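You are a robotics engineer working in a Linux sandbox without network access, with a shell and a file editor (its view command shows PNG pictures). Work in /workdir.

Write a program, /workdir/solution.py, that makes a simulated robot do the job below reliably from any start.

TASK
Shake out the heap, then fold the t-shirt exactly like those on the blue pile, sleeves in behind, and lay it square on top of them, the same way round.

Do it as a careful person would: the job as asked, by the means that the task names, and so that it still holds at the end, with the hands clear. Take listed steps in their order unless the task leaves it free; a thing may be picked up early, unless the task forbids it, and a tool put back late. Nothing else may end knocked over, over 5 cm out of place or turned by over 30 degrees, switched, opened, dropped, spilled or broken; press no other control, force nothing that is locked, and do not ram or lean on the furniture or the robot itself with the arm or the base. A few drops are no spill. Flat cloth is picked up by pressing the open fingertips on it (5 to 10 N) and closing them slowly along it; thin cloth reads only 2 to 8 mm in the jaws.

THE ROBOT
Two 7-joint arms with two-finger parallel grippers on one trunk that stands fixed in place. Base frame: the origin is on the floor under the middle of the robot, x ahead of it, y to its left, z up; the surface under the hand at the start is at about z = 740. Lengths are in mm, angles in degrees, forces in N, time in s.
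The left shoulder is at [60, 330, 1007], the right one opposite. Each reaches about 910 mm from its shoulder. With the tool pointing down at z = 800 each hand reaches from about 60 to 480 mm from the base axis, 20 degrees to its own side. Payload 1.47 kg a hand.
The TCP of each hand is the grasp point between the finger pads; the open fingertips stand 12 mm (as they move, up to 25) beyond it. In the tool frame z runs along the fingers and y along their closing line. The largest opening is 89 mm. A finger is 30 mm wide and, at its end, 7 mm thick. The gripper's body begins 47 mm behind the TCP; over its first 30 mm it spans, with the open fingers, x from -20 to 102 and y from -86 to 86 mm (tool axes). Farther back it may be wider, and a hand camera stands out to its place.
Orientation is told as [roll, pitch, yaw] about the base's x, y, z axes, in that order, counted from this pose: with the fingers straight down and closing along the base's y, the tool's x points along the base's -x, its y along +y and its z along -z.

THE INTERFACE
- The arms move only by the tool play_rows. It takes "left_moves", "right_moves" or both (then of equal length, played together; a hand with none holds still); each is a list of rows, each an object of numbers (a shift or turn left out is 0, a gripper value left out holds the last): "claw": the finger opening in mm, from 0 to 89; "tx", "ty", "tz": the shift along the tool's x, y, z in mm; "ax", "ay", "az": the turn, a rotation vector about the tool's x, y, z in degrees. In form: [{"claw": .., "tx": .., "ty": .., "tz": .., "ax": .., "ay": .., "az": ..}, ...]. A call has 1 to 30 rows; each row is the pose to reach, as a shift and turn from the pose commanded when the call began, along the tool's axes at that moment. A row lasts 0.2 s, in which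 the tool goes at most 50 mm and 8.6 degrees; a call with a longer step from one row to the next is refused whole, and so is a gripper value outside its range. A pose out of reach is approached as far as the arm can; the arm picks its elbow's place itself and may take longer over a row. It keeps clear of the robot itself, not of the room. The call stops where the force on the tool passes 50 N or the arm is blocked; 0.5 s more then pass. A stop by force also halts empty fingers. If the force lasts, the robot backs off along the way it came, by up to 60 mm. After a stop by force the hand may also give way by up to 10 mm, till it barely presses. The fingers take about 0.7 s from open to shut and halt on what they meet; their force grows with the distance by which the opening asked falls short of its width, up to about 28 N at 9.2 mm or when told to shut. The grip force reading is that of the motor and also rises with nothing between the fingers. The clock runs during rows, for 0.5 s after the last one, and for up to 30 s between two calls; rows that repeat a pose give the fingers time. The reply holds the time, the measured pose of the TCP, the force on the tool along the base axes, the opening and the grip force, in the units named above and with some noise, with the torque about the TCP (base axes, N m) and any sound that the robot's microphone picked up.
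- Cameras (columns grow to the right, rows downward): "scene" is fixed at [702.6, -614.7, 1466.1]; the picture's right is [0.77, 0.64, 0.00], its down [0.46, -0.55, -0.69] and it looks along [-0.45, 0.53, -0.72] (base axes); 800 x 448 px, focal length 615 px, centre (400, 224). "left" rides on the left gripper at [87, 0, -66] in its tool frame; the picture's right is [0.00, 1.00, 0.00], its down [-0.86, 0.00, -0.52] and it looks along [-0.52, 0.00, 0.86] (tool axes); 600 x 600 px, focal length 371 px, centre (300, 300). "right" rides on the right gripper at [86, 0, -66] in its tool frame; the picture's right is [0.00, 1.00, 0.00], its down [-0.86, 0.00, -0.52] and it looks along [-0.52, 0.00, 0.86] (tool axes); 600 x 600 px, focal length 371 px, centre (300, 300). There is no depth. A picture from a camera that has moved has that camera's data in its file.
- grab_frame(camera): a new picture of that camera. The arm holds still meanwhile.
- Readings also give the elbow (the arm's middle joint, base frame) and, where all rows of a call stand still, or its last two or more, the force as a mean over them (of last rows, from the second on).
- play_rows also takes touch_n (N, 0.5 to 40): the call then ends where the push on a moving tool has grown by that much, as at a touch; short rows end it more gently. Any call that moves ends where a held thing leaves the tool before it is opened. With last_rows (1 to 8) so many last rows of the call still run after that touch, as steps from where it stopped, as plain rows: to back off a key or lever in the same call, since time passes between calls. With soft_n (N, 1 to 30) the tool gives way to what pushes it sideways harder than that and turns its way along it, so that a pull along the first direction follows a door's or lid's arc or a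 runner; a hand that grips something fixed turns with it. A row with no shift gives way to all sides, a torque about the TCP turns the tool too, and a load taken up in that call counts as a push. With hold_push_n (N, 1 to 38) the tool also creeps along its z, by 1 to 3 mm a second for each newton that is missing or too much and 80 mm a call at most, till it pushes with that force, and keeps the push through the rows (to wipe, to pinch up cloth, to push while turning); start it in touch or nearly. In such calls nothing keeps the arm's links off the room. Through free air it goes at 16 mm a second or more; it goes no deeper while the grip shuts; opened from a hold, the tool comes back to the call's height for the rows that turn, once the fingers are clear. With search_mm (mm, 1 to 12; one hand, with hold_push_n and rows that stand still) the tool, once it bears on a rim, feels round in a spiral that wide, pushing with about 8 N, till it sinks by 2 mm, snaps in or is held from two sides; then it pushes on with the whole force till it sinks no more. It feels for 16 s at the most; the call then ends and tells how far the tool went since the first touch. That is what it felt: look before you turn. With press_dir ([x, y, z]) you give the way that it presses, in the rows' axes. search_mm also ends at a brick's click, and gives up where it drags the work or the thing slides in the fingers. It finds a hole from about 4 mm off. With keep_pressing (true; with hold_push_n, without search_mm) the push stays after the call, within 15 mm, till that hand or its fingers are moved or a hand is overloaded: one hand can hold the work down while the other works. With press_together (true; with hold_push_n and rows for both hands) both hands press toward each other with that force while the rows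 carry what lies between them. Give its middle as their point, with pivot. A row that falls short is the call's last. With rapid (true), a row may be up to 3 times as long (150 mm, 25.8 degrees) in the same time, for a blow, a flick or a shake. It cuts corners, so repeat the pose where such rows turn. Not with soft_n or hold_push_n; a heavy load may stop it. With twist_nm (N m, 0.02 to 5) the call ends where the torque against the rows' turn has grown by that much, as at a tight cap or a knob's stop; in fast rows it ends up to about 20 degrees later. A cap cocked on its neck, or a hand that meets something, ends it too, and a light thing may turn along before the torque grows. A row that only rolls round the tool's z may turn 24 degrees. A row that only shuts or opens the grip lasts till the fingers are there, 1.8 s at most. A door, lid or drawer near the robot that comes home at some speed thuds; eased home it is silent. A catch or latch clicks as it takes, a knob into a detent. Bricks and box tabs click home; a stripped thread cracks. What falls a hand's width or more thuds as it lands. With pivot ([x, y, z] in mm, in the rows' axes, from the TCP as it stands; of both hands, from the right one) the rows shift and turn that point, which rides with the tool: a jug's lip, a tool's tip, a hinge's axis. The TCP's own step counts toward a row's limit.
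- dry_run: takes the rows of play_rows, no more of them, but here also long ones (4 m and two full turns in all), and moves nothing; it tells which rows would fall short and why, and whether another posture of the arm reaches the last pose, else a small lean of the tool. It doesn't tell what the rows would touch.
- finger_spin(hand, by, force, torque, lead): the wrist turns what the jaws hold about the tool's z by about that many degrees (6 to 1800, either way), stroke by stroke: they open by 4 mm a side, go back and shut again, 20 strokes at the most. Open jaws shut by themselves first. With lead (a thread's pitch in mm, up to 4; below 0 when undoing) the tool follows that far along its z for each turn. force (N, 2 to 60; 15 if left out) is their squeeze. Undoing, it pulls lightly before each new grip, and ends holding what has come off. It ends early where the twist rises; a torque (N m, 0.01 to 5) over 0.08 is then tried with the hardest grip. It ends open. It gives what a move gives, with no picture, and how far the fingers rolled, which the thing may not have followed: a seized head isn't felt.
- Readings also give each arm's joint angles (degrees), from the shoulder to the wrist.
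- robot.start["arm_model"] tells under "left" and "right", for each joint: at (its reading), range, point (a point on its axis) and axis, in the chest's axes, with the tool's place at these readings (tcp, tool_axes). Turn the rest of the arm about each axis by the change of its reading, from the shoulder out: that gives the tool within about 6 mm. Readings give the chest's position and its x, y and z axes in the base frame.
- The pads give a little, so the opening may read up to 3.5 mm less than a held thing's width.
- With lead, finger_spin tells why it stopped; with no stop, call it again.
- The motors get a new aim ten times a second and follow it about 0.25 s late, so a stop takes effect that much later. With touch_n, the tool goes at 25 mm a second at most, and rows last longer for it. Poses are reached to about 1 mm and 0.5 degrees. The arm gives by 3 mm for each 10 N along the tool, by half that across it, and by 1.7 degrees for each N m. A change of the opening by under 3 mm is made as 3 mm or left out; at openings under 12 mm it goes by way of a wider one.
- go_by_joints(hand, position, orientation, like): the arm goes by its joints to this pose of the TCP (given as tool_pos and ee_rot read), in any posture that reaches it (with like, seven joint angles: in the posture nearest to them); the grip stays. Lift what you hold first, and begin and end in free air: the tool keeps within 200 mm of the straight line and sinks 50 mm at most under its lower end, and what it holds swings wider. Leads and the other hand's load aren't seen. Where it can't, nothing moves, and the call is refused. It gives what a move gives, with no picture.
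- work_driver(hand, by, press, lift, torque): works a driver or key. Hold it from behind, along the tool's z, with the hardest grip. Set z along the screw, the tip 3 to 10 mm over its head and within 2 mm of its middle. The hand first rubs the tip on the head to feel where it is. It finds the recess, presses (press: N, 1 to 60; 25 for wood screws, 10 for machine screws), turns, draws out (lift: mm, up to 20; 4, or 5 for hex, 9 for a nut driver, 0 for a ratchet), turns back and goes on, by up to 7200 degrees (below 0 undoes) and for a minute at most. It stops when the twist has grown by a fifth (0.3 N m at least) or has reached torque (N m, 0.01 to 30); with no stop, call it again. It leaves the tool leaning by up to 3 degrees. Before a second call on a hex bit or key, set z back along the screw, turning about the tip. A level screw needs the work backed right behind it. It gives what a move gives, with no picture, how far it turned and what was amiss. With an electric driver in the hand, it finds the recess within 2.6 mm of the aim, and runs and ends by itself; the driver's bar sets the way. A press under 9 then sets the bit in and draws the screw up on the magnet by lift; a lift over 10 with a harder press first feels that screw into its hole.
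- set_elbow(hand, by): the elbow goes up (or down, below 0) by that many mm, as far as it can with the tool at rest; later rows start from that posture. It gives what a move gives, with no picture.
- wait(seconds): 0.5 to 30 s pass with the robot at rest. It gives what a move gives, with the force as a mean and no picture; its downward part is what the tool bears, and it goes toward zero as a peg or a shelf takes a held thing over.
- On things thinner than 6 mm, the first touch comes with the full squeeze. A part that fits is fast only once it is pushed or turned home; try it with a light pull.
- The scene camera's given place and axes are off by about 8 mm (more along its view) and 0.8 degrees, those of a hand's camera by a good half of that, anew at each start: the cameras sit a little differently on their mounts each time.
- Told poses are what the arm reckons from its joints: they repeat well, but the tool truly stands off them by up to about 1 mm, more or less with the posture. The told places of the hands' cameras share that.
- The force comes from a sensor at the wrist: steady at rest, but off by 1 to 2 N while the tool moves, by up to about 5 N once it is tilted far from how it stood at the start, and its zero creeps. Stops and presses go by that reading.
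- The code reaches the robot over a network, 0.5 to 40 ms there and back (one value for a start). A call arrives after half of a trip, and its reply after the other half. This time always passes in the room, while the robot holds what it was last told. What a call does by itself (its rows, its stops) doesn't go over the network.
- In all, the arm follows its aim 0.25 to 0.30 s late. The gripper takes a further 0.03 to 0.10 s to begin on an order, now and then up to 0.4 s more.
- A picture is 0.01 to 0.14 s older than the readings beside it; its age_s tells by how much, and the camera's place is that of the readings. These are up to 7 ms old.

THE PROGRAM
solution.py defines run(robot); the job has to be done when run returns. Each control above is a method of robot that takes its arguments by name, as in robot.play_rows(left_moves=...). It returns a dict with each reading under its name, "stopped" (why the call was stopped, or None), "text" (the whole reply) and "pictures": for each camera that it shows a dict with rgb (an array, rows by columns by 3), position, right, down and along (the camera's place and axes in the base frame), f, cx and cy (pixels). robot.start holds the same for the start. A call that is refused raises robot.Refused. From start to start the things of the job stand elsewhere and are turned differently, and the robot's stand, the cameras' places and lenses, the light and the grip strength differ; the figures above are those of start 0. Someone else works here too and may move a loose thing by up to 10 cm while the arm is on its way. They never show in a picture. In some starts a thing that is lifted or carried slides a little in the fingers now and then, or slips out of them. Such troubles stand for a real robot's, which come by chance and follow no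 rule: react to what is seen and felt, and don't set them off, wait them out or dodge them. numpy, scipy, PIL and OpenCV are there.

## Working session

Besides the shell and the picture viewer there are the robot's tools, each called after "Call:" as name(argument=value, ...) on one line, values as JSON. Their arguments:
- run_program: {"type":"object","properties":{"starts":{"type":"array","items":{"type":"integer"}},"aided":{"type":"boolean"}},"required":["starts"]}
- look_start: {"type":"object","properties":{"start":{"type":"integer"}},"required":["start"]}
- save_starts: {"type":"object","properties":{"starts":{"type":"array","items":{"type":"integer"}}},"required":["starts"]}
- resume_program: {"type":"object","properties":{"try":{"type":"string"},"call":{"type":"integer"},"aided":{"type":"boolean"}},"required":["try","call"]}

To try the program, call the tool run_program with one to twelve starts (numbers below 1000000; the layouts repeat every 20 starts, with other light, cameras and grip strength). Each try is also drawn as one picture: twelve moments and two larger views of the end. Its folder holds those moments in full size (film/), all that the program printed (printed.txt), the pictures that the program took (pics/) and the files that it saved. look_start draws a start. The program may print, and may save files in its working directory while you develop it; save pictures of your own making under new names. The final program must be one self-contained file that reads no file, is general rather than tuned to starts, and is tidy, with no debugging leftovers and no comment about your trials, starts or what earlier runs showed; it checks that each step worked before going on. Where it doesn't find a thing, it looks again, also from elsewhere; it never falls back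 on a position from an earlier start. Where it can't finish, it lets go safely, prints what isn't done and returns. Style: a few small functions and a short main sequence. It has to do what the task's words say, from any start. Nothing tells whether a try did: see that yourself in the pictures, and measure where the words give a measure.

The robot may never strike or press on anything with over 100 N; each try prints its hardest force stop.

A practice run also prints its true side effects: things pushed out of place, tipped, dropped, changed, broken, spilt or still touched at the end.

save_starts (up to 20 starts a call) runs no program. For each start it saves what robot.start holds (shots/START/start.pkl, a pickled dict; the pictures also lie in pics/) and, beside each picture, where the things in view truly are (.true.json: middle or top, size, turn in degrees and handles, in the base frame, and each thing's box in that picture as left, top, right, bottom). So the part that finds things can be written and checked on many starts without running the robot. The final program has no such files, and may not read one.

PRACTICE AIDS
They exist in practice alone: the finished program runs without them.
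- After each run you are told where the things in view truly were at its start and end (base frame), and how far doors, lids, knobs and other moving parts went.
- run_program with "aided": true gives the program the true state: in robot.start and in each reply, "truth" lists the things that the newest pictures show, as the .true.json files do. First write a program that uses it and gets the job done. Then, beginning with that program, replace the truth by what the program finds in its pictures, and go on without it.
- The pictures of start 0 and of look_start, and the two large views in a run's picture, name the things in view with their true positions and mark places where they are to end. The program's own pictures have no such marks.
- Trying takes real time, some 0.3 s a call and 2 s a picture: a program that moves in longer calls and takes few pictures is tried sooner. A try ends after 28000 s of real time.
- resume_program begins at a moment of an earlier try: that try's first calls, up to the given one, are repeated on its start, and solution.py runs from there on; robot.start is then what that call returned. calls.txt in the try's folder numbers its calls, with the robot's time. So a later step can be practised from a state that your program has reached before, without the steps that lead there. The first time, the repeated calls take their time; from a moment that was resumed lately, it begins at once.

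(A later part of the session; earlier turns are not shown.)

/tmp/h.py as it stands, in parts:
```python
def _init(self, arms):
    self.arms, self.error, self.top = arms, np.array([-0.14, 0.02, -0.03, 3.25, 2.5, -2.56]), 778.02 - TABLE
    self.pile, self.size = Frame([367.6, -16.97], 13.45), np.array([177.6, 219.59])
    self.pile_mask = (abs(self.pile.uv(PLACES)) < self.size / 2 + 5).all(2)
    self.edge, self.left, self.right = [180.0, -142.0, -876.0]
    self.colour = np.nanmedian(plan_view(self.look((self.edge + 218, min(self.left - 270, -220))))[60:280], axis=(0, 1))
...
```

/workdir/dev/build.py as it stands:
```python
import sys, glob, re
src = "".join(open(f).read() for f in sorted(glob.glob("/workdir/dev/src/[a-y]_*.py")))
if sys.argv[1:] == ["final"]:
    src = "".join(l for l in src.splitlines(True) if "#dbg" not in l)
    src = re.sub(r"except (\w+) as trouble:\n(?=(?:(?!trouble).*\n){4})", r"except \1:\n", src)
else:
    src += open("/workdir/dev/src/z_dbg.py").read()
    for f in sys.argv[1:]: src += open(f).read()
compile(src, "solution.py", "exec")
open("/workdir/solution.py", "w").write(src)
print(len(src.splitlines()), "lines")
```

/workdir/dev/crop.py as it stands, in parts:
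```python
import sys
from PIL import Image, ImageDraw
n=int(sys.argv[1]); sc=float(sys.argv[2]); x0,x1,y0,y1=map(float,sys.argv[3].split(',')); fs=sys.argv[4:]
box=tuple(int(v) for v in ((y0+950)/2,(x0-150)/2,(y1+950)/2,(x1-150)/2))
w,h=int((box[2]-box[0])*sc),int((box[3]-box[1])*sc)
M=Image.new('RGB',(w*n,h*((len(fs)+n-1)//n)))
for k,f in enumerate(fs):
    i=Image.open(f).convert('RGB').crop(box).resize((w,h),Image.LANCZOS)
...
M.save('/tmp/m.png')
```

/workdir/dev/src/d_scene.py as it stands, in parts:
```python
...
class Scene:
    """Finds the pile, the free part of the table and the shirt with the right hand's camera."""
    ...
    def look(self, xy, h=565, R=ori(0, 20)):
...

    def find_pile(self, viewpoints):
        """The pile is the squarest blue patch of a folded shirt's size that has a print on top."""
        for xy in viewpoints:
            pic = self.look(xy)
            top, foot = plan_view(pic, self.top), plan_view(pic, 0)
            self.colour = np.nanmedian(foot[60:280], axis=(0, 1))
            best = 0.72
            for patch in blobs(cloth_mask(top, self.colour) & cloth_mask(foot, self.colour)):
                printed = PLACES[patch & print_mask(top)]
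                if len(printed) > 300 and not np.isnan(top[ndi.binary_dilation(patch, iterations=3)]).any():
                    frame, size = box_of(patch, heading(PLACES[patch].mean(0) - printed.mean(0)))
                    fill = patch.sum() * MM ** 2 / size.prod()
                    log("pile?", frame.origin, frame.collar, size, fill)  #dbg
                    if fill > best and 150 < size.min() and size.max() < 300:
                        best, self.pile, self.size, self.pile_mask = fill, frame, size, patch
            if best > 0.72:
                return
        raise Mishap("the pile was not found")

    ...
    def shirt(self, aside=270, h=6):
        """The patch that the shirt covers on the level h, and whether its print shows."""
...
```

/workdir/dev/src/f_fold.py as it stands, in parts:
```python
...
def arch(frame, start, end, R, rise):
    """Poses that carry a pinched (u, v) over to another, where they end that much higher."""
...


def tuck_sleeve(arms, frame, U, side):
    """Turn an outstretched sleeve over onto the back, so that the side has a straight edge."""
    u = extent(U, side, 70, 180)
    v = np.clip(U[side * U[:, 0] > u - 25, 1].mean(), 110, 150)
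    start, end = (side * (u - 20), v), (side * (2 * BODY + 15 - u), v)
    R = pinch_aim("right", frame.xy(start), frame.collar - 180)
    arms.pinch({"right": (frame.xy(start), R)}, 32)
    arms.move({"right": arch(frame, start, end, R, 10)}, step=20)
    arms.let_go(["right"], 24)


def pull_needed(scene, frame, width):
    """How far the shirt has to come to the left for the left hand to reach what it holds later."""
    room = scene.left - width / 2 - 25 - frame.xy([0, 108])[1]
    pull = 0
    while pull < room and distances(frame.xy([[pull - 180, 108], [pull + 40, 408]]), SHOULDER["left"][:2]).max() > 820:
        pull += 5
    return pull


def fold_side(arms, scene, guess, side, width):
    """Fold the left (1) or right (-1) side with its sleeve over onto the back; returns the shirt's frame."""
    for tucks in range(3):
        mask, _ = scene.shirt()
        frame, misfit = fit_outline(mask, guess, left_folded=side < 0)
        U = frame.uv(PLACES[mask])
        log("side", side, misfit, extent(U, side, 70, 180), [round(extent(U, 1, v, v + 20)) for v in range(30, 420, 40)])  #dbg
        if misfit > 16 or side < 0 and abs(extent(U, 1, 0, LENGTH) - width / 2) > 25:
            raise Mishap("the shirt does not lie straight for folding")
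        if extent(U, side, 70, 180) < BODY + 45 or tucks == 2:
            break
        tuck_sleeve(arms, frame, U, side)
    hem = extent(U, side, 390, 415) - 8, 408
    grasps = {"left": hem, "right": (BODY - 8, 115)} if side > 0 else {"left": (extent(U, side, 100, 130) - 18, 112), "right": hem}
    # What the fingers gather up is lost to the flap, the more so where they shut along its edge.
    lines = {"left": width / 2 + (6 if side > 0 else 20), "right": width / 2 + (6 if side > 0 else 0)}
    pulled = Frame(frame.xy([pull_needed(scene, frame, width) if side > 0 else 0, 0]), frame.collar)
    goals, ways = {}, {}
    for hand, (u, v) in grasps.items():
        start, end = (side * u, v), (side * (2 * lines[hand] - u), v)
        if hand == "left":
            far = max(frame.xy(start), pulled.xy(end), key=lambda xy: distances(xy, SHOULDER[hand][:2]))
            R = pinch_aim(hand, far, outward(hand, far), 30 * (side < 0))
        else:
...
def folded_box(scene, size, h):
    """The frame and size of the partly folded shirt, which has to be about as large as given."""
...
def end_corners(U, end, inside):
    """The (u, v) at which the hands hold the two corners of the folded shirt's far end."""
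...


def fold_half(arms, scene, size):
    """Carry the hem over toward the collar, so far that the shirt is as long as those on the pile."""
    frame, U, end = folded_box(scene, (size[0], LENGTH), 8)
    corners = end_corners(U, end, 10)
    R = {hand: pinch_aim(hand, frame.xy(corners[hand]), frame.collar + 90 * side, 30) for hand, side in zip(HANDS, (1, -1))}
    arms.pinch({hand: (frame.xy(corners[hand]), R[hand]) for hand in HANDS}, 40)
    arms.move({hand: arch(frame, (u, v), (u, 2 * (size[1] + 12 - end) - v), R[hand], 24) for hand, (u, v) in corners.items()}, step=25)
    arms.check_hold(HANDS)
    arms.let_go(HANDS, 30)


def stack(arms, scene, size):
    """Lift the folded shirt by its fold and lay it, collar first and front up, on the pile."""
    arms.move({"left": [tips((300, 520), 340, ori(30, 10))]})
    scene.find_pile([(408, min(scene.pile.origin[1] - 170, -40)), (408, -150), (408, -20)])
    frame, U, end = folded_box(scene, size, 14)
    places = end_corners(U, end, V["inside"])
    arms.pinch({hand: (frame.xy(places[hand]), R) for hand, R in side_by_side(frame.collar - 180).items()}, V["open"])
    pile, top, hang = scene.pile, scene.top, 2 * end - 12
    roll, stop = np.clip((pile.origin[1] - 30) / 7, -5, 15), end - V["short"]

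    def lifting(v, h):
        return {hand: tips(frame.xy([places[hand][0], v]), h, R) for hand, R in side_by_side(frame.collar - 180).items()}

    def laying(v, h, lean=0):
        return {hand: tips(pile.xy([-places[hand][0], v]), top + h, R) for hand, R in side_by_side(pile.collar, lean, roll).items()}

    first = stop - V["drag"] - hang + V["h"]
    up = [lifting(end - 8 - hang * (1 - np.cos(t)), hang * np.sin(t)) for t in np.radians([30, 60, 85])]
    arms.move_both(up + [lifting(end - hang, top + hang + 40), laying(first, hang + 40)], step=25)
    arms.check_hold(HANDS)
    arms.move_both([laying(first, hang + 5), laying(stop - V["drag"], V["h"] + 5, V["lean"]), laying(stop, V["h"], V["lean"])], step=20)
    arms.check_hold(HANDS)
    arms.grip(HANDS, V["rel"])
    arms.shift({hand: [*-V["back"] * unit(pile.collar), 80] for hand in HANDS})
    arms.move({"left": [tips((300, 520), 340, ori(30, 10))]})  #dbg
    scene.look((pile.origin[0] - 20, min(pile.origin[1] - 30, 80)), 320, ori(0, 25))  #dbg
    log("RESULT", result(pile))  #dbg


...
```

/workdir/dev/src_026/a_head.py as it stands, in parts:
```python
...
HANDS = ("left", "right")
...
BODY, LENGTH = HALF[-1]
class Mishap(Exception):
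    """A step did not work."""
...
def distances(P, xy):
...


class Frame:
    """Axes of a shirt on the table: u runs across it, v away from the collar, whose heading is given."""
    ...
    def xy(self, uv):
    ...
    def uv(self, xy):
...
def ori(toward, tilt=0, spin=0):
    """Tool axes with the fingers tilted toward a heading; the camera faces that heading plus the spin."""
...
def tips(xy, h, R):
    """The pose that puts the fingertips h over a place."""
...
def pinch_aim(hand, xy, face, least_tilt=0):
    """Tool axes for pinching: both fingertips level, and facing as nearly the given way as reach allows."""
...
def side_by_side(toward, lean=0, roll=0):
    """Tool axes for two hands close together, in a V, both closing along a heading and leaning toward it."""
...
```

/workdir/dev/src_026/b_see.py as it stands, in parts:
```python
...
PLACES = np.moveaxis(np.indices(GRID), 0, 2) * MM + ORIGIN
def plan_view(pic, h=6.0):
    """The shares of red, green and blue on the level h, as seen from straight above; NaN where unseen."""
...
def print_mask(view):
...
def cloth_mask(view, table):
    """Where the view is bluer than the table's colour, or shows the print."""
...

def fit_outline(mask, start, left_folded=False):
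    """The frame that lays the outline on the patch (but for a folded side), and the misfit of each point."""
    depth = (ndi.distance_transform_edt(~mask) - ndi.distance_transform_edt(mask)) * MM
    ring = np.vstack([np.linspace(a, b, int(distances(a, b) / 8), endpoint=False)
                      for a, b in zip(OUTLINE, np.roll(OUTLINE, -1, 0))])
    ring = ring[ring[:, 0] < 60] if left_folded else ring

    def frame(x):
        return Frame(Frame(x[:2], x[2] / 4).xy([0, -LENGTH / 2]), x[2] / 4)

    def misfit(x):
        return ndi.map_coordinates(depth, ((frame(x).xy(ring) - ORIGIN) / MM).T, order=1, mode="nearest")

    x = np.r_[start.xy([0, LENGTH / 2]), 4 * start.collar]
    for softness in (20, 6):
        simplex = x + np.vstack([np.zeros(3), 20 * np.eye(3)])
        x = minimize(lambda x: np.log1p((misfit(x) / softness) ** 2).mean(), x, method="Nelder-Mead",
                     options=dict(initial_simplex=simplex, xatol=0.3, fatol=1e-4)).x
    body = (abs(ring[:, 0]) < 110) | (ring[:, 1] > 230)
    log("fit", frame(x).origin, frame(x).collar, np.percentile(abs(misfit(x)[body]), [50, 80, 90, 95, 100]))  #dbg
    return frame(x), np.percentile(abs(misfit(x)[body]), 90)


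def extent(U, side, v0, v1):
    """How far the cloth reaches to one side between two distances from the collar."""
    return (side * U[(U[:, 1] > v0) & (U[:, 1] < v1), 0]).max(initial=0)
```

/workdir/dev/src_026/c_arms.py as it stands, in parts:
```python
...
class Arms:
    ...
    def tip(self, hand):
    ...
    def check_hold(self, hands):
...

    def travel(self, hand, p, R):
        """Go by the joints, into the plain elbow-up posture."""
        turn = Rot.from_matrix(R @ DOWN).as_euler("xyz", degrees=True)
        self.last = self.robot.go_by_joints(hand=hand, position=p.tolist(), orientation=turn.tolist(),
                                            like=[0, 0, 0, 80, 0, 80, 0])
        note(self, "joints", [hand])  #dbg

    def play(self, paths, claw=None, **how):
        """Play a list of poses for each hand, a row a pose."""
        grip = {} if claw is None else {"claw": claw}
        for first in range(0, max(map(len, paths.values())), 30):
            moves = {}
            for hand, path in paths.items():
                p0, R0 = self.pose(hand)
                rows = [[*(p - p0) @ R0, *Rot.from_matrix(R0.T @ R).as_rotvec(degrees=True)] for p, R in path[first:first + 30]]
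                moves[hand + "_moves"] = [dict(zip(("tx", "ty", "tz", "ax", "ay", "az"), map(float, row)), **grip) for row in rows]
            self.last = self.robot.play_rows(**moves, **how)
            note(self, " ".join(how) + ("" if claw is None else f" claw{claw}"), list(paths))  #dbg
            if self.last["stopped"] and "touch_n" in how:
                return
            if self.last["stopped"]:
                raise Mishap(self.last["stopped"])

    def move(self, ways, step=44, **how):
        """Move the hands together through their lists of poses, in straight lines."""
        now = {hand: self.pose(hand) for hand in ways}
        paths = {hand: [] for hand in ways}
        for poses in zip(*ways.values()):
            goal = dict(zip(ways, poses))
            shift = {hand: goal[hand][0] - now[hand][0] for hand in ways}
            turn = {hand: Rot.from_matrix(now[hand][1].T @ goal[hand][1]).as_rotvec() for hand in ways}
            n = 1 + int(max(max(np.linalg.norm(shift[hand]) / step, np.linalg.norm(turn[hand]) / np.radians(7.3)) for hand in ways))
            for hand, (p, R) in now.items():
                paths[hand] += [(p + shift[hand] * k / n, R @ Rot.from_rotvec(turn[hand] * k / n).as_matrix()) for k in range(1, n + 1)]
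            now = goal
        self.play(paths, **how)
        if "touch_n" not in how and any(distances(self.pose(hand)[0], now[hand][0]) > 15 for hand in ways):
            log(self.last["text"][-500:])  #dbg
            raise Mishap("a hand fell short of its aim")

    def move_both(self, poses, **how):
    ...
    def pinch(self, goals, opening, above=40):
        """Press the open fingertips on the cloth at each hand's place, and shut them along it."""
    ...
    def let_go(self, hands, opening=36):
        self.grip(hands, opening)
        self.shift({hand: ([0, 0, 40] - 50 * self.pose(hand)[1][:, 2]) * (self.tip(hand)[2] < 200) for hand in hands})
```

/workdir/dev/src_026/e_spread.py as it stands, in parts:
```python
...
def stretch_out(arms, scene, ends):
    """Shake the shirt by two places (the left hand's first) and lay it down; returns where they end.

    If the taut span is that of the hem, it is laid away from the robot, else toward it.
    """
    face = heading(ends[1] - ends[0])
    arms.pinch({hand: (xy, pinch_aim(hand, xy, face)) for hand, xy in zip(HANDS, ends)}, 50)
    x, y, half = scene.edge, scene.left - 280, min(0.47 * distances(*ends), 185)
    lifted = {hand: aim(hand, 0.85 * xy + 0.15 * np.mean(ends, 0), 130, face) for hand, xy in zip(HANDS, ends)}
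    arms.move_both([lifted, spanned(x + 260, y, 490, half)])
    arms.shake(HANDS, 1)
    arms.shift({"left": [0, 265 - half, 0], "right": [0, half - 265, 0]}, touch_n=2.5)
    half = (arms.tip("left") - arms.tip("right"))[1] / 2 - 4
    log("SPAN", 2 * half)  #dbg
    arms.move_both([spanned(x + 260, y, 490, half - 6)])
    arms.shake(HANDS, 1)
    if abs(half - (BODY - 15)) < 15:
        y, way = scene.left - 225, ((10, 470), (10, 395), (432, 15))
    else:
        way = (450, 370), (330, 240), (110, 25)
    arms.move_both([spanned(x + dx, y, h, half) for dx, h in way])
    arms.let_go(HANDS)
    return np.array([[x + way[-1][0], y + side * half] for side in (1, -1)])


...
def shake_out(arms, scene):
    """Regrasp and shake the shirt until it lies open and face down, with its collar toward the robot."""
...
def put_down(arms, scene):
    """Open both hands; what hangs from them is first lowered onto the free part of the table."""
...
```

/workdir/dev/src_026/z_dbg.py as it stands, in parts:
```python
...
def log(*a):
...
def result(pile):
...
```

View /tmp/m.png

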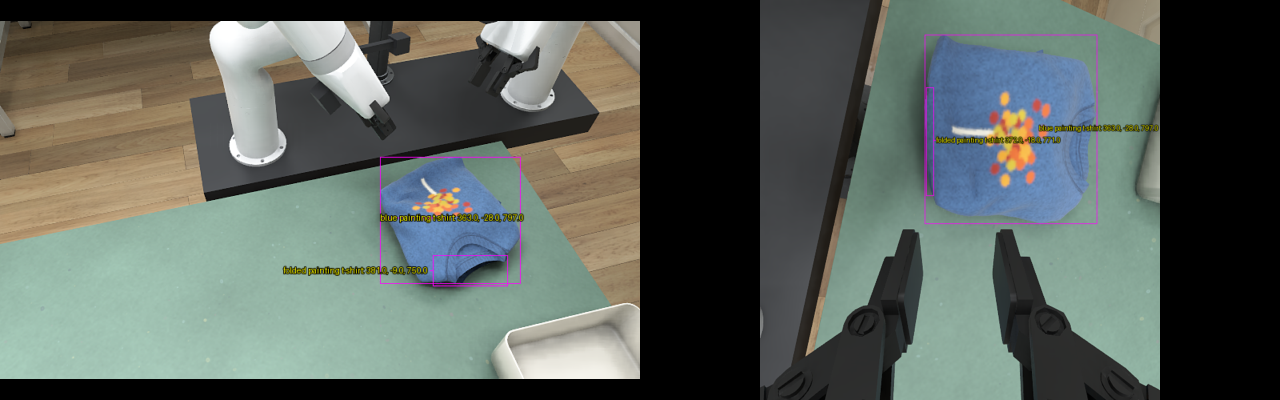

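```bash
cd /workdir; sed -i 's/back=15/back=-10/' /tmp/h.py; python3 dev/build.py /tmp/h.py
```

```text
727 lines
```

Call:
resume_program(try="026_start3", call=177, aided=true)

```text
start 3: the program ran to its end; ended at 409 s after 26 calls; force stops 0; side effects: none; picture: runs/028_start3/film.png
truly, at the start (base frame, mm): blue painting t-shirt middle [518.0, -291.0, 772.0], its own corners (two of the hem, then the upper outer ends) [[439.0, -295.0, 741.0], [511.0, -286.0, 741.0], [568.0, -389.0, 741.0], [463.0, -214.0, 741.0]], the middle of its top edge [602.0, -313.0, 745.0], 20% lying open; folded painting t-shirt middle [371.0, -23.0, 771.0], turned -75.0 degrees; folded painting t-shirt middle [381.0, -10.0, 750.0], turned -78.0 degrees
truly, at the end (base frame, mm): blue painting t-shirt middle [372.0, -22.0, 793.0], its own corners (two of the hem, then the upper outer ends) [[403.0, 113.0, 748.0], [454.0, -109.0, 755.0], [403.0, -43.0, 796.0], [435.0, 30.0, 791.0]], the middle of its top edge [490.0, -31.0, 783.0], 35% lying open; folded painting t-shirt middle [372.0, -18.0, 771.0], turned -77.0 degrees; folded painting t-shirt middle [381.0, -9.0, 750.0], turned -78.0 degrees
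```

Call:
resume_program(try="026_start3", call=177, aided=true)

```text
start 3: the program ran to its end; ended at 411 s after 26 calls; force stops 0; side effects: none; picture: runs/029_start3/film.png
truly, at the start (base frame, mm): blue painting t-shirt middle [518.0, -291.0, 772.0], its own corners (two of the hem, then the upper outer ends) [[439.0, -295.0, 741.0], [511.0, -286.0, 741.0], [568.0, -389.0, 741.0], [463.0, -214.0, 741.0]], the middle of its top edge [602.0, -313.0, 745.0], 20% lying open; folded painting t-shirt middle [371.0, -23.0, 771.0], turned -75.0 degrees; folded painting t-shirt middle [381.0, -10.0, 750.0], turned -78.0 degrees
truly, at the end (base frame, mm): blue painting t-shirt middle [367.0, -16.0, 791.0], its own corners (two of the hem, then the upper outer ends) [[405.0, 90.0, 742.0], [439.0, -79.0, 783.0], [403.0, -45.0, 803.0], [436.0, 54.0, 792.0]], the middle of its top edge [487.0, -28.0, 783.0], 36% lying open; folded painting t-shirt middle [372.0, -18.0, 771.0], turned -77.0 degrees; folded painting t-shirt middle [381.0, -9.0, 750.0], turned -78.0 degrees
```

```bash
cd /workdir; for r in 028 029; do grep -v '^#' runs/${r}_start3/log.txt | cut -c1-300; grep 'hold_push\|claw44\|claw30' runs/${r}_start3/log.txt | cut -c1-200; done; python3 dev/crop.py 2 2.2 200,560,-220,170 $(ls runs/028_start3/raw_* | tail -1) $(ls runs/029_start3/raw_* | tail -1)
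```

```text
VAR /workdir/runs/028_start3 {'inside': 5, 'open': 30, 'short': 18, 'drag': 30, 'h': 16, 'lean': 12, 'rel': 30, 'back': -10}
pile? [368.83, -14.36] 13.17 [179.66, 218.31] 0.85
box [348.82, -271.17] 177.51 [219.44, 221.53] 0.88 [[108, 110], [101, 110], [102, 105]]
body; short by 9.0 mm and 2.0 degrees)
right_tool_pos: [302.5, -119.1, 900.3]
right_ee_rot: [13.6, 26.2, -70.5]
right_wrist_force: [0.0, 0.5, 0.3]
right_wrist_torque: [-0.09, -0.01, -0.02]
right_gripper_width: 30.0
right_grasp_force: 0.0
right_joint angles: [17.4, -38.4, 14.3, 166.8, 50.2, 42.2, -112.1]
right_elbow: [-79.0, -359.9, 1268.0]
left joints allow a turn about the tool's z of: [0.0, 0.0]
chest position: [-0.0, 0.1, 1006.9]
chest axes: [[1.0, 0.0, 0.0], [0.0, 1.0, 0.0], [0.0, 0.0, 1.0]]
RESTART a hand fell short of its aim
#12 [15s 377]  claw30  | r [449, -363, 80] F[0.2, 0.4, 0.2] w29.6 g0 j-134
#13 [17s 380]  claw30  | l [462, -190, 80] F[0.1, 0.7, 0.5] w30.4 g0 j-56
#16 [42s 386] hold_push_n press_dir claw0  | l [458, -191, 4] F[-0.8, 2.0, 6.6] w1.6 g28 j-58
#18 [59s 390] hold_push_n press_dir claw0  | r [451, -362, 4] F[-1.6, 0.7, 7.6] w4.0 g28 j-145
#22 [127s 405]  claw30  | l [259, 49, 54] F[-0.2, 0.7, 0.2] w29.6 g0 j-143 | r [298, -120, 53] F[-0.2, 0.3, 0.4] w30.0 g0 j-132
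VAR /workdir/runs/029_start3 {'inside': 5, 'open': 30, 'short': 18, 'drag': 30, 'h': 24, 'lean': 0, 'rel': 44, 'back': -10}
pile? [369.1, -14.53] 13.17 [180.11, 217.86] 0.83
box [347.15, -274.38] 174.81 [218.19, 222.54] 0.88 [[108, 108], [105, 106], [108, 100]]
RESULT {'corners': [[-107.0, 87.0], [73.0, 110.0], [127.0, -75.0], [-128.0, -99.0]], 'neck': [36.0, -110.0], 'own': [[-98.0, -56.0], [75.0, -52.0], [33.0, -24.0], [-56.0, -79.0]], 'top': 817.0, 'est': [[-4.0, 2.0], 0]}
#12 [15s 377]  claw30  | r [443, -367, 80] F[-0.3, 0.3, 0.4] w29.6 g0 j-132
#13 [17s 380]  claw30  | l [463, -191, 80] F[0.7, 0.3, 0.7] w30.4 g0 j-60
#16 [33s 385] hold_push_n press_dir claw0  | l [461, -191, 7] F[-0.3, 0.7, 1.3] w1.6 g28 j-63
#18 [51s 389] hold_push_n press_dir claw0  | r [446, -364, 4] F[-1.4, 0.8, 6.5] w4.0 g28 j-145
#22 [119s 403]  claw44  | l [257, 54, 62] F[-0.2, 0.8, 0.3] w44.4 g0 j-116 | r [298, -114, 62] F[-0.1, 0.2, 0.4] w44.0 g0 j-115
```

View /tmp/m.png

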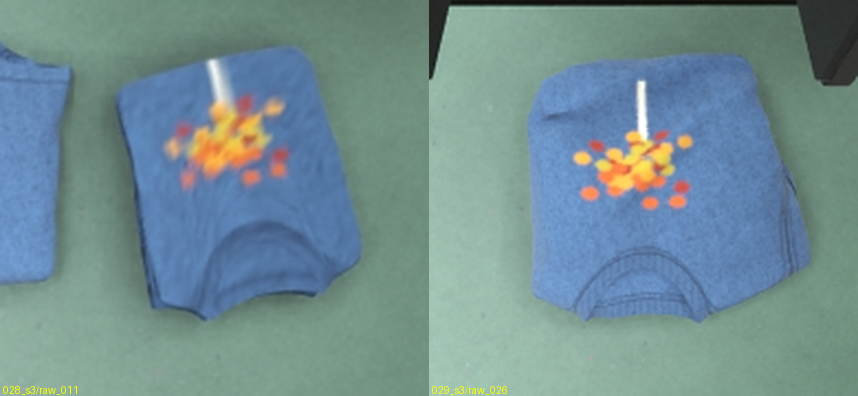

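```bash
cd /workdir; python3 - <<'E'
p='/workdir/dev/src/b_see.py'; s=open(p).read()
s=s.replace('''def fit_outline(mask, start, left_folded=False):
    """The frame that lays the outline on the patch (but for a folded side), and the misfit of each point."""''','''def fit_outline(mask, start):
    """The frame that lays the open shirt's outline on the patch, and the misfit along its body."""''')
s=s.replace("    ring = ring[ring[:, 0] < 60] if left_folded else ring\n","")
s=s.replace('''def extent(U, side, v0, v1):''','''def fit_left_fold(mask, start, width):
    """The frame of a strip that wide along the patch's folded left edge, and how crooked that edge is."""
    U = start.uv(PLACES[mask])
    edge = np.array([(extent(U, 1, v - 8, v + 8), v) for v in range(70, 390, 20)])
    slope, offset = np.polyfit(edge[:, 1], edge[:, 0], 1)
    frame = Frame(start.xy([offset - width / 2, 0]), start.collar + np.degrees(np.arctan(slope)))
    frame = Frame(frame.xy([0, np.mean(np.percentile(frame.uv(PLACES[mask])[:, 1], [0.1, 99])) - LENGTH / 2]), frame.collar)
    return frame, np.ptp(frame.uv(start.xy(edge))[:, 0])


def extent(U, side, v0, v1):''')
open(p,'w').write(s)

p='/workdir/dev/src/c_arms.py'; s=open(p).read()
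s=s.replace('''    def travel(self, hand, p, R):''','''    def call(self, control, **arguments):
        try:
            self.last = control(**arguments)
        except self.robot.Refused as refusal:
            raise Mishap(f"a move was refused: {refusal}") from refusal

    def travel(self, hand, p, R):''')
s=s.replace('''        self.last = self.robot.go_by_joints(hand=hand, position=p.tolist(), orientation=turn.tolist(),
                                            like=[0, 0, 0, 80, 0, 80, 0])''','''        self.call(self.robot.go_by_joints, hand=hand, position=p.tolist(), orientation=turn.tolist(), like=[0, 0, 0, 80, 0, 80, 0])''')
s=s.replace("self.last = self.robot.play_rows(**moves, **how)","self.call(self.robot.play_rows, **moves, **how)")
s=s.replace("def move(self, ways, step=44, **how):","def move(self, ways, step=44, slack=15, **how):").replace("now[hand][0]) > 15 for","now[hand][0]) > slack for")
s=s.replace('''log(self.last["text"][-500:])  #dbg''','''log("SHORT", [l for l in self.last["text"].splitlines() if "short" in l], [self.last[h + "_joint angles"] for h in ways])  #dbg''')
s=s.replace('''(self.tip(hand)[2] < 200) for hand in hands})''','''(self.tip(hand)[2] < 200) for hand in hands}, slack=60)''')
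open(p,'w').write(s)

p='/workdir/dev/src/e_spread.py'; s=open(p).read()
s=s.replace("scene.left - 225, ((10, 470)","scene.left - 238, ((10, 470)")
open(p,'w').write(s)

p='/workdir/dev/src/d_scene.py'; s=open(p).read()
s=s.replace('''best, self.pile, self.size, self.pile_mask = fill, frame, size, patch''','''best, self.pile, self.size, self.pile_mask = fill, frame, size + 10, patch''')
open(p,'w').write(s)

p='/workdir/dev/src/f_fold.py'; s=open(p).read()
a=s.index("def tuck_sleeve"); b=s.index("def pull_needed")
s=s[:a]+'''def tuck_sleeve(arms, scene, frame, U, side):
    """Turn an outstretched sleeve over onto the back, so that the side has a straight edge."""
    u = extent(U, side, 70, 180)
    v = np.clip(U[side * U[:, 0] > u - 25, 1].mean(), 110, 150)
    u -= 20 + max(frame.xy([side * (u - 20), v])[1] - (scene.left - 14), 0)
    start, end = (side * u, v), (side * (2 * BODY + 2 - u), v)
    R = pinch_aim("right", frame.xy(start), frame.collar - 180)
    arms.pinch({"right": (frame.xy(start), R)}, 32)
    arms.move({"right": arch(frame, start, end, R, 10)}, step=20)
    arms.let_go(["right"], 24)


'''+s[b:]
s=s.replace('''        mask, _ = scene.shirt()
        frame, misfit = fit_outline(mask, guess, left_folded=side < 0)
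''','''        mask, _ = scene.shirt(scene.left - guess.origin[1])
        frame, misfit = fit_outline(mask, guess) if side > 0 else fit_left_fold(mask, guess, width)
''')
s=s.replace('''log("side", side, misfit, extent(U, side, 70, 180), [round(extent(U, 1, v, v + 20)) for v in range(30, 420, 40)])  #dbg''','''log("side", side, frame.origin, frame.collar, misfit, [round(extent(U, side, v, v + 20)) for v in range(30, 420, 40)])  #dbg''')
s=s.replace("if misfit > 16 or side < 0 and abs(extent(U, 1, 0, LENGTH) - width / 2) > 25:","if misfit > 16 or abs(extent(U, side, 240, 300) - BODY) > 20:")
s=s.replace("tuck_sleeve(arms, frame, U, side)\n","tuck_sleeve(arms, scene, frame, U, side)\n")
s=s.replace('''lines = {"left": width / 2 + (6 if side > 0 else 20), "right": width / 2 + (6 if side > 0 else 0)}''','''lines = {"left": width / 2 + 8 * side, "right": width / 2 - 2}''')
s=s.replace("2 * (size[1] + 12 - end) - v","2 * (size[1] - end) - v")
s=s.replace("folded_box(scene, size, 14)","folded_box(scene, size - [0, 15], 14)")
a=s.index("    places = end_corners(U, end, V")
s=s[:a]+'''    places = end_corners(U, end, 11)
    arms.pinch({hand: (frame.xy(places[hand]), R) for hand, R in side_by_side(frame.collar - 180).items()}, 44)
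    pile, top, hang = scene.pile, scene.top, 2 * end - 15
    roll, stop = np.clip((pile.origin[1] - 30) / 7, -5, 15), end - 25

    def lifting(v, h):
        return {hand: tips(frame.xy([places[hand][0], v]), h, R) for hand, R in side_by_side(frame.collar - 180).items()}

    def laying(v, h, lean=0):
        return {hand: tips(pile.xy([-places[hand][0], v]), top + h, R) for hand, R in side_by_side(pile.collar, lean, roll).items()}

    first = stop - 14 - hang
    up = [lifting(end - 11 - hang * (1 - np.cos(t)), hang * np.sin(t)) for t in np.radians([30, 60, 85])]
    arms.move_both(up + [lifting(end - hang, top + hang + 40), laying(first, hang + 40)], step=25)
    arms.check_hold(HANDS)
    arms.move_both([laying(first, hang + 5), laying(stop - 30, 21, 8), laying(stop, 16, 8)], step=20)
    arms.let_go(HANDS, 44)
    arms.move_both([laying(0, 170)], slack=100)


def check_stack(arms, scene):
    """Seen from above, nothing may stand out from the pile, and the print has to lie along its middle."""
    arms.move({"left": [tips((300, 520), 340, ori(30, 10))]}, slack=100)
    pic = scene.look((scene.pile.origin[0] - 20, min(scene.pile.origin[1], 80)), 420, ori(0, 20))
    view = plan_view(pic, scene.top + 12)
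    near = distances(PLACES, scene.pile.origin) < 260
    cloth = cloth_mask(view, scene.colour) & near & ~ndi.binary_dilation(scene.pile_mask, iterations=4)
    beyond = (abs(scene.pile.uv(PLACES[cloth])) - scene.size / 2).max(initial=0)
    printed = scene.pile.uv(PLACES[print_mask(plan_view(pic, scene.top + 25)) & near])
    U = scene.pile.uv(PLACES[cloth_mask(view, scene.colour) & near])  #dbg
    log("CHECK", beyond, U.min(0), U.max(0), len(printed), len(printed) and printed.mean(0), scene.size)  #dbg
    log("RESULT", result(scene.pile))  #dbg
    if beyond > 25 or len(printed) < 300 or abs(printed[:, 0].mean()) > 25:
        raise Mishap("the shirt does not lie square on the pile")


def with_retries(step, *args):
    """Do a step, looking anew and trying again while the fingers miss the cloth."""
    for _ in range(2):
        try:
            return step(*args)
        except Missed:
            log("MISSED")  #dbg
            pass
    return step(*args)


def run(robot):
    arms = Arms(robot)
    scene = Scene(arms)
    size = scene.size - [13, 0]
    for _ in range(2):
        try:
            frame = shake_out(arms, scene)
            for side in (1, -1):
                frame = with_retries(fold_side, arms, scene, frame, side, size[0])
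            with_retries(fold_half, arms, scene, size)
            with_retries(stack, arms, scene, size)
            check_stack(arms, scene)
            return
        except Mishap as trouble:
            log("RESTART", trouble)  #dbg
            put_down(arms, scene)
            return  #dbg


'''
open(p,'w').write(s)
E
python3 dev/res.py 019_start3 1; sed -i 's/180.0, -124.0/180.0, -142.0/; s/np.array(\[177.6, 219.59\])/np.array([187.6, 229.59])/' /tmp/h.py; python3 dev/build.py /tmp/h.py
```

```text
751 lines
```

Call:
resume_program(try="025_start3", call=89, aided=true)

```text
start 3: the program ran to its end; ended at 390 s after 98 calls; force stops 0; side effects: none; picture: runs/030_start3/film.png
truly, at the start (base frame, mm): blue painting t-shirt middle [518.0, -291.0, 772.0], its own corners (two of the hem, then the upper outer ends) [[439.0, -295.0, 741.0], [511.0, -286.0, 741.0], [568.0, -389.0, 741.0], [463.0, -214.0, 741.0]], the middle of its top edge [602.0, -313.0, 745.0], 20% lying open; folded painting t-shirt middle [371.0, -23.0, 771.0], turned -75.0 degrees; folded painting t-shirt middle [381.0, -10.0, 750.0], turned -78.0 degrees
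truly, at the end (base frame, mm): blue painting t-shirt middle [354.0, -21.0, 795.0], its own corners (two of the hem, then the upper outer ends) [[453.0, 66.0, 794.0], [483.0, -40.0, 788.0], [355.0, -36.0, 792.0], [341.0, 24.0, 798.0]], the middle of its top edge [454.0, -17.0, 798.0], 27% lying open; folded painting t-shirt middle [371.0, -20.0, 771.0], turned -76.0 degrees; folded painting t-shirt middle [381.0, -10.0, 750.0], turned -78.0 degrees
```

```bash
cd /workdir; r=030; grep -v '^#' runs/${r}_start3/log.txt | cut -c1-300; grep 'hold_push' runs/${r}_start3/log.txt | cut -c1-200; python3 dev/crop.py 4 1.2 180,700,-620,150 $(ls runs/${r}_start3/raw_* | tail -8)
```

```text
fit [213.29, -362.46] 179.13 [3.14, 4.84, 5.91, 6.92, 11.18]
side 1 [213.29, -362.46] 179.13 5.91 [153, 212, 232, 213, 160, 158, 157, 155, 156, 159]
MISSED
fit [213.3, -363.2] 179.24 [3.27, 4.77, 5.85, 6.97, 11.37]
side 1 [213.3, -363.2] 179.24 5.85 [154, 210, 233, 213, 160, 159, 157, 156, 156, 159]
fit [213.34, -366.91] 179.94 [2.81, 4.75, 5.41, 6.57, 11.25]
side 1 [213.34, -366.91] 179.94 5.41 [151, 159, 163, 161, 161, 161, 159, 155, 155, 157]
fold 1 {'left': [149.31, 408], 'right': [152, 115]} [213.44, -266.91]
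side -1 [222.09, -262.32] 180.18 2.31 [154, 218, 244, 224, 162, 162, 163, 163, 163, 165]
side -1 [221.89, -276.95] 182.0 4.1 [139, 142, 142, 141, 142, 142, 143, 153, 160, 163]
fold -1 {'left': [123.66, 112], 'right': [155.24, 408]} [221.89, -276.95]
box [441.65, -275.28] 180.66 [179.05, 438.18] 0.92 [[89, 89], [89, 89], [88, 86], [89, 83], [89, 82], [86, 74], [83, 73]]
pile? [368.31, -15.86] 13.45 [178.74, 218.62] 0.83
box [322.0, -274.0] 180.0 [188.0, 224.0] 0.94 [[86, 74], [92, 94], [94, 94]]
CHECK 12.08 [-98.93, -107.36] [106.46, 116.16] 541 [9.24, 45.01] [188.74, 228.62]
RESULT {'corners': [[-94.0, 103.0], [75.0, 107.0], [86.0, -89.0], [-88.0, -99.0]], 'neck': [17.0, -81.0], 'own': [[-64.0, -100.0], [47.0, -104.0], [12.0, 19.0], [-50.0, 18.0]], 'top': 819.0, 'est': [[-5.0, 2.0], -1]}
#12 [12s 196] hold_push_n press_dir claw0  | r [336, -156, 26] F[0.5, 0.3, 0.4] w0.0 g21 j31
#21 [49s 214] hold_push_n press_dir claw0  | r [336, -155, 3] F[0.7, -1.2, 6.0] w5.2 g6 j33
#33 [102s 239] hold_push_n press_dir claw0  | l [622, -220, 2] F[-1.0, 0.8, 6.9] w3.2 g6 j8
#35 [118s 243] hold_push_n press_dir claw0  | r [329, -215, 4] F[0.3, 0.2, 6.9] w2.8 g28 j21
#46 [180s 267] hold_push_n press_dir claw0  | r [347, -486, 3] F[0.4, 0.8, 6.3] w3.6 g28 j-27
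#57 [221s 290] hold_push_n press_dir claw0  | l [338, -398, 3] F[-0.5, 0.6, 6.2] w2.8 g28 j20
#59 [237s 294] hold_push_n press_dir claw0  | r [636, -417, 2] F[-1.5, 1.0, 7.4] w2.8 g28 j-18
#70 [290s 322] hold_push_n press_dir claw0  | l [650, -207, 3] F[-1.8, 0.4, 6.5] w3.2 g28 j-35
#72 [334s 330] hold_push_n press_dir claw0  | r [653, -330, 4] F[-0.9, 0.1, 7.1] w6.0 g12 j-133
#87 [419s 363] hold_push_n press_dir claw0  | l [423, -200, 6] F[-1.1, 1.4, 7.1] w6.8 g28 j-83
#89 [439s 366] hold_push_n press_dir claw0  | r [423, -348, 7] F[-1.2, 0.3, 6.0] w6.0 g28 j-146
```

View /tmp/m.png

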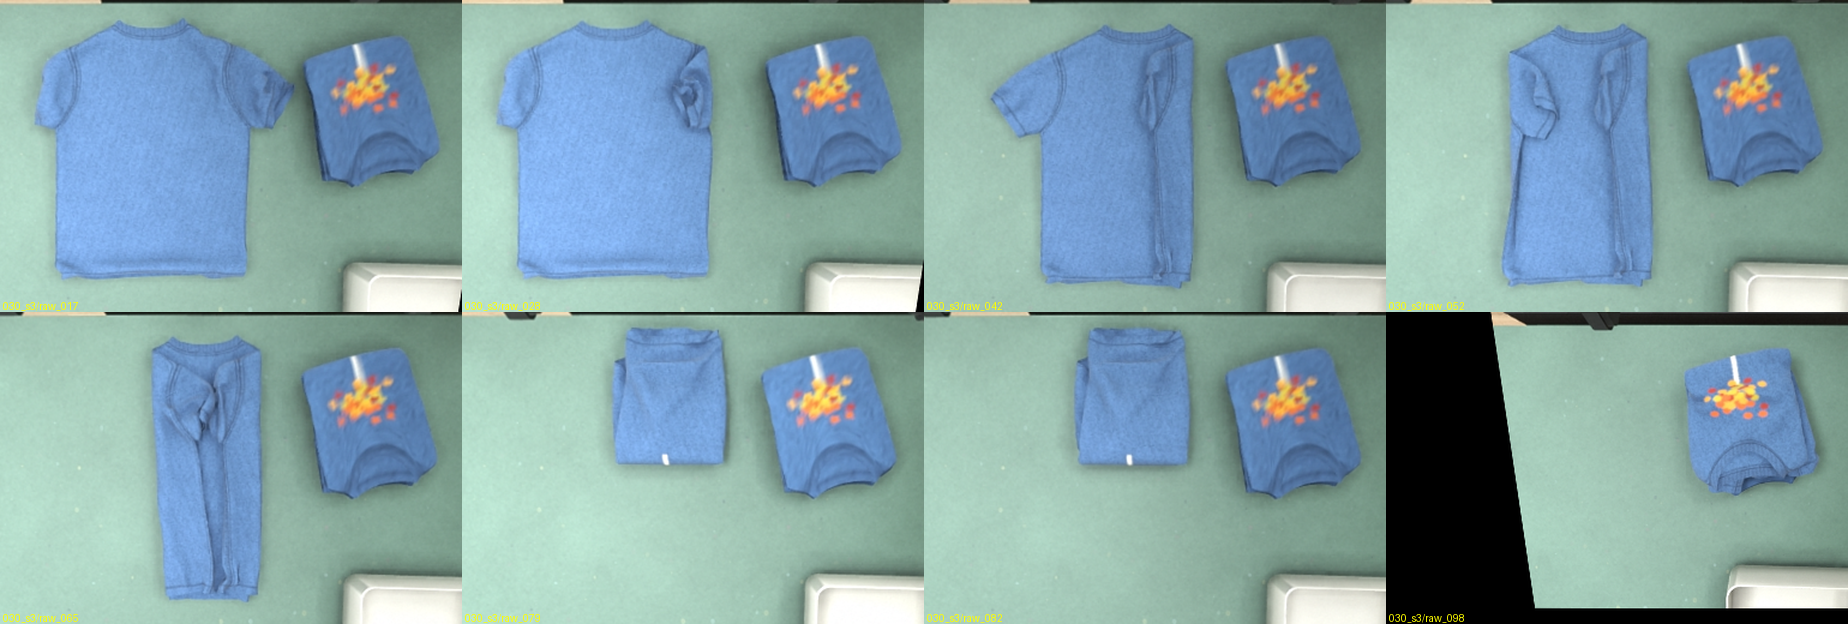

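```bash
cd /workdir; r=030; grep 'look' runs/${r}_start3/log.txt | cut -c1-200 | tail -7; sed -n '/^box .441/,/^pile/p' runs/${r}_start3/log.txt | cut -c1-220; python3 dev/crop.py 3 2.6 180,680,-420,-140 runs/030_start3/raw_065.png runs/030_start3/raw_082.png runs/026_start3/raw_092.png; cp /tmp/m.png /tmp/m1.png;  python3 dev/crop.py 1 3 200,560,-220,170 runs/030_start3/raw_098.png; python3 -c "
from PIL import Image
a=Image.open('/tmp/m1.png');b=Image.open('/tmp/m.png');m=Image.new('RGB',(a.width+b.width,max(a.height,b.height)));m.paste(a,(0,0));m.paste(b,(a.width,0));m.save('/tmp/m.png')"
```

```text
#28 look [[[637.0, -226.0, 742.0], [639.0, -519.0, 752.0], [352.0, -520.0, 741.0], [341.0, -260.0, 758.0]], [228.0, -369.0, 742.0], 0.88, 770.0]
#42 look [[[641.0, -235.0, 750.0], [650.0, -420.0, 751.0], [339.0, -506.0, 745.0], [345.0, -212.0, 751.0]], [235.0, -268.0, 742.0], 0.75, 769.0]
#52 look [[[639.0, -237.0, 750.0], [654.0, -419.0, 752.0], [349.0, -374.0, 762.0], [344.0, -224.0, 751.0]], [235.0, -282.0, 742.0], 0.65, 769.0]
#65 look [[[642.0, -251.0, 749.0], [648.0, -273.0, 757.0], [351.0, -285.0, 776.0], [344.0, -225.0, 751.0]], [234.0, -282.0, 742.0], 0.49, 776.0]
#79 look [[[213.0, -244.0, 743.0], [212.0, -269.0, 742.0], [358.0, -292.0, 765.0], [367.0, -227.0, 750.0]], [257.0, -281.0, 742.0], 0.27, 780.0]
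#82 look [[[213.0, -244.0, 743.0], [212.0, -269.0, 742.0], [358.0, -292.0, 765.0], [367.0, -227.0, 750.0]], [257.0, -281.0, 742.0], 0.27, 780.0]
#98 look [[[453.0, 66.0, 794.0], [483.0, -40.0, 788.0], [355.0, -36.0, 792.0], [341.0, 24.0, 798.0]], [454.0, -17.0, 798.0], 0.27, 819.0]
box [441.65, -275.28] 180.66 [179.05, 438.18] 0.92 [[89, 89], [89, 89], [88, 86], [89, 83], [89, 82], [86, 74], [83, 73]]
#66 [274s 313]  claw40  | r [652, -331, 83] F[0.2, 0.3, 0.3] w40.4 g0 j-128
#67 [276s 316]  claw40  | l [651, -205, 78] F[0.1, 0.7, 0.1] w39.6 g0 j-33
#68 [277s 318]   | l [651, -205, 43] F[-0.2, 0.6, 0.5] w39.6 g0 j-34 | r [652, -330, 40] F[0.0, 0.2, 0.6] w40.4 g0 j-131
#69 [283s 320] touch_n stopped in row 2 (left hand): touch; the commanded pose now li | l [650, -206, 4] F[0.2, 0.4, 2.2] w39.6 g0 j-35
#70 [290s 322] hold_push_n press_dir claw0  | l [650, -207, 3] F[-1.8, 0.4, 6.5] w3.2 g28 j-35
#71 [302s 324] touch_n stopped in row 2 (right hand): touch; the commanded pose now l | r [652, -331, 4] F[0.0, 0.0, 1.5] w40.4 g0 j-133
#72 [334s 330] hold_push_n press_dir claw0  | r [653, -330, 4] F[-0.9, 0.1, 7.1] w6.0 g12 j-133
#73 [341s 331]  claw0  | l [650, -206, 4] F[-0.7, 1.0, 4.0] w3.2 g28 j-35 | r [653, -330, 4] F[-0.8, 0.1, 7.1] w6.0 g13 j-133
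#74 [375s 338]   | l [253, -209, 23] F[0.4, 0.3, 0.4] w3.2 g28 j21 | r [253, -333, 19] F[0.1, 0.7, 0.4] w4.8 g28 j-124
#75 [379s 339]  claw30  | l [253, -209, 23] F[0.3, 0.3, 0.4] w30.0 g0 j21 | r [253, -333, 19] F[0.1, 0.2, 0.3] w30.0 g0 j-124
#76 [383s 340]   | l [245, -186, 106] F[0.1, 0.4, 0.4] w30.0 g0 j12 | r [253, -359, 102] F[-0.1, 0.2, 0.1] w30.0 g0 j-116
#77 [388s 344]   | l [300, 521, 339] F[0.3, 0.3, 0.3] w30.0 g0 j13
#78 [389s 347]  claw89  | r [408, -187, 565] F[0.1, 0.1, -0.1] w88.8 g0 j12
#79 look [[[213.0, -244.0, 743.0], [212.0, -269.0, 742.0], [358.0, -292.0, 765.0], [367.0, -227.0, 750.0]], [257.0, -281.0, 742.0], 0.27, 780.0]
pile? [368.31, -15.86] 13.45 [178.74, 218.62] 0.83
```

View /tmp/m.png

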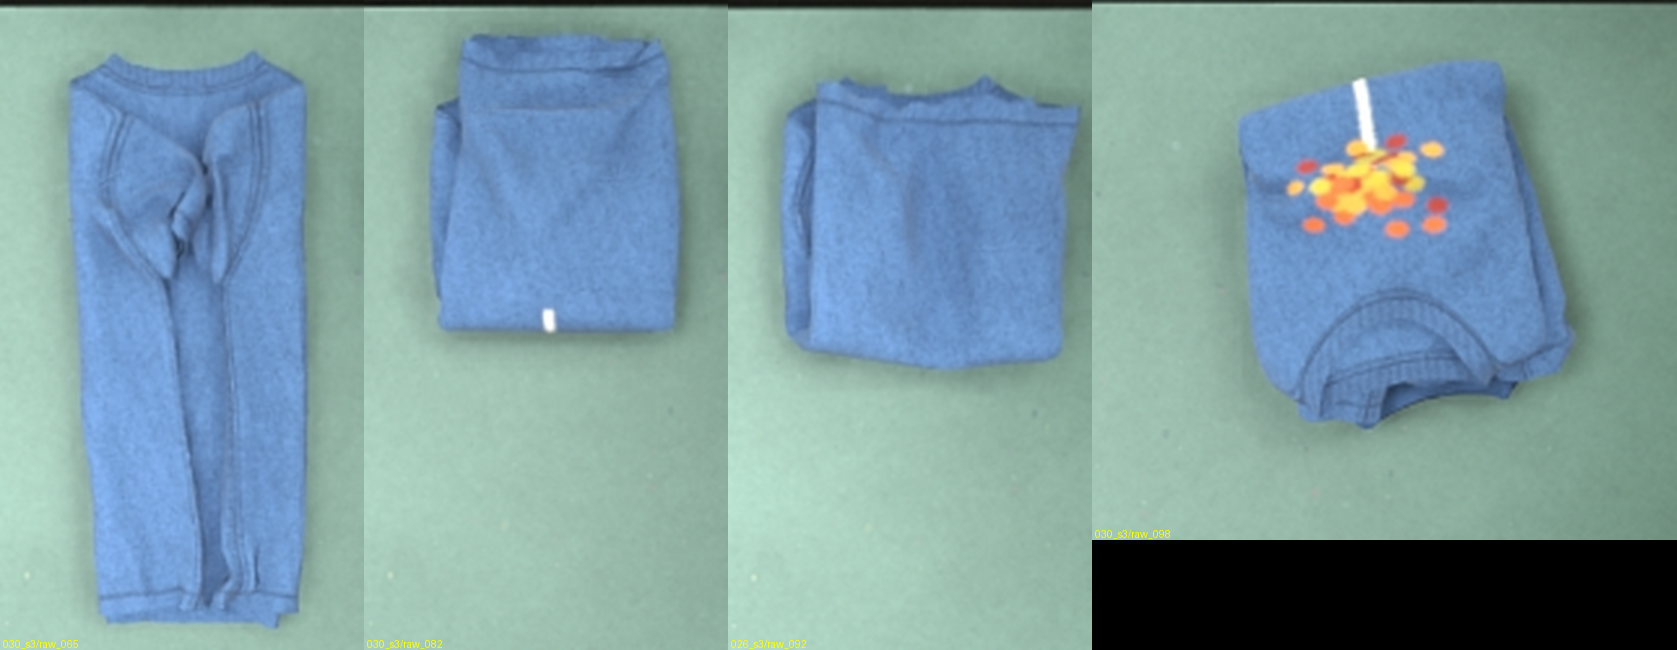

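```bash
cd /workdir; python3 - <<'E'
p='/workdir/dev/src/f_fold.py'; s=open(p).read()
s=s.replace("(scene.left - 14), 0)","(scene.left - 22), 0)")
s=s.replace('''    # What the fingers gather up is lost to the flap, the more so where they shut along its edge.
    lines = {"left": width / 2 + 8 * side, "right": width / 2 - 2}''','''    # The fold comes out narrower at the thin hem than at the bulky sleeve.
    lines = {"left": width / 2 + 8 * side, "right": width / 2 - 8 * side}''')
s=s.replace('''    arms.move({hand: arch(frame, (u, v), (u, 2 * (size[1] - end) - v), R[hand], 24) for hand, (u, v) in corners.items()}, step=25)
''','''    way = 2 * (2 * end - 16 - size[1])
    arms.move({hand: [tips(frame.xy([u, v - way / 8]), way / 6, R[hand])] + arch(frame, (u, v), (u, v - way), R[hand], 24)[2:]
               for hand, (u, v) in corners.items()}, step=25)
''')
a=s.index("    places = end_corners(U, end, 11)"); b=s.index("    def laying")
s=s[:a]+'''    places = end_corners(U, end, 11)
    pile, top, hang, stop = scene.pile, scene.top, 2 * end - 15, end - 25
    roll = np.clip((pile.origin[1] - 30) / 7, -5, 15)
    tools = side_by_side(frame.collar - 180, 0, roll)
    arms.pinch({hand: (frame.xy(places[hand]), tools[hand]) for hand in HANDS}, 44)

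    def lifting(v, h):
        return {hand: tips(frame.xy([places[hand][0], v]), h, tools[hand]) for hand in HANDS}

'''+s[b:]
s=s.replace("size = scene.size - [13, 0]","size = scene.size - [8, 0]")
open(p,'w').write(s)
E
python3 dev/build.py
```

```text
741 lines
```

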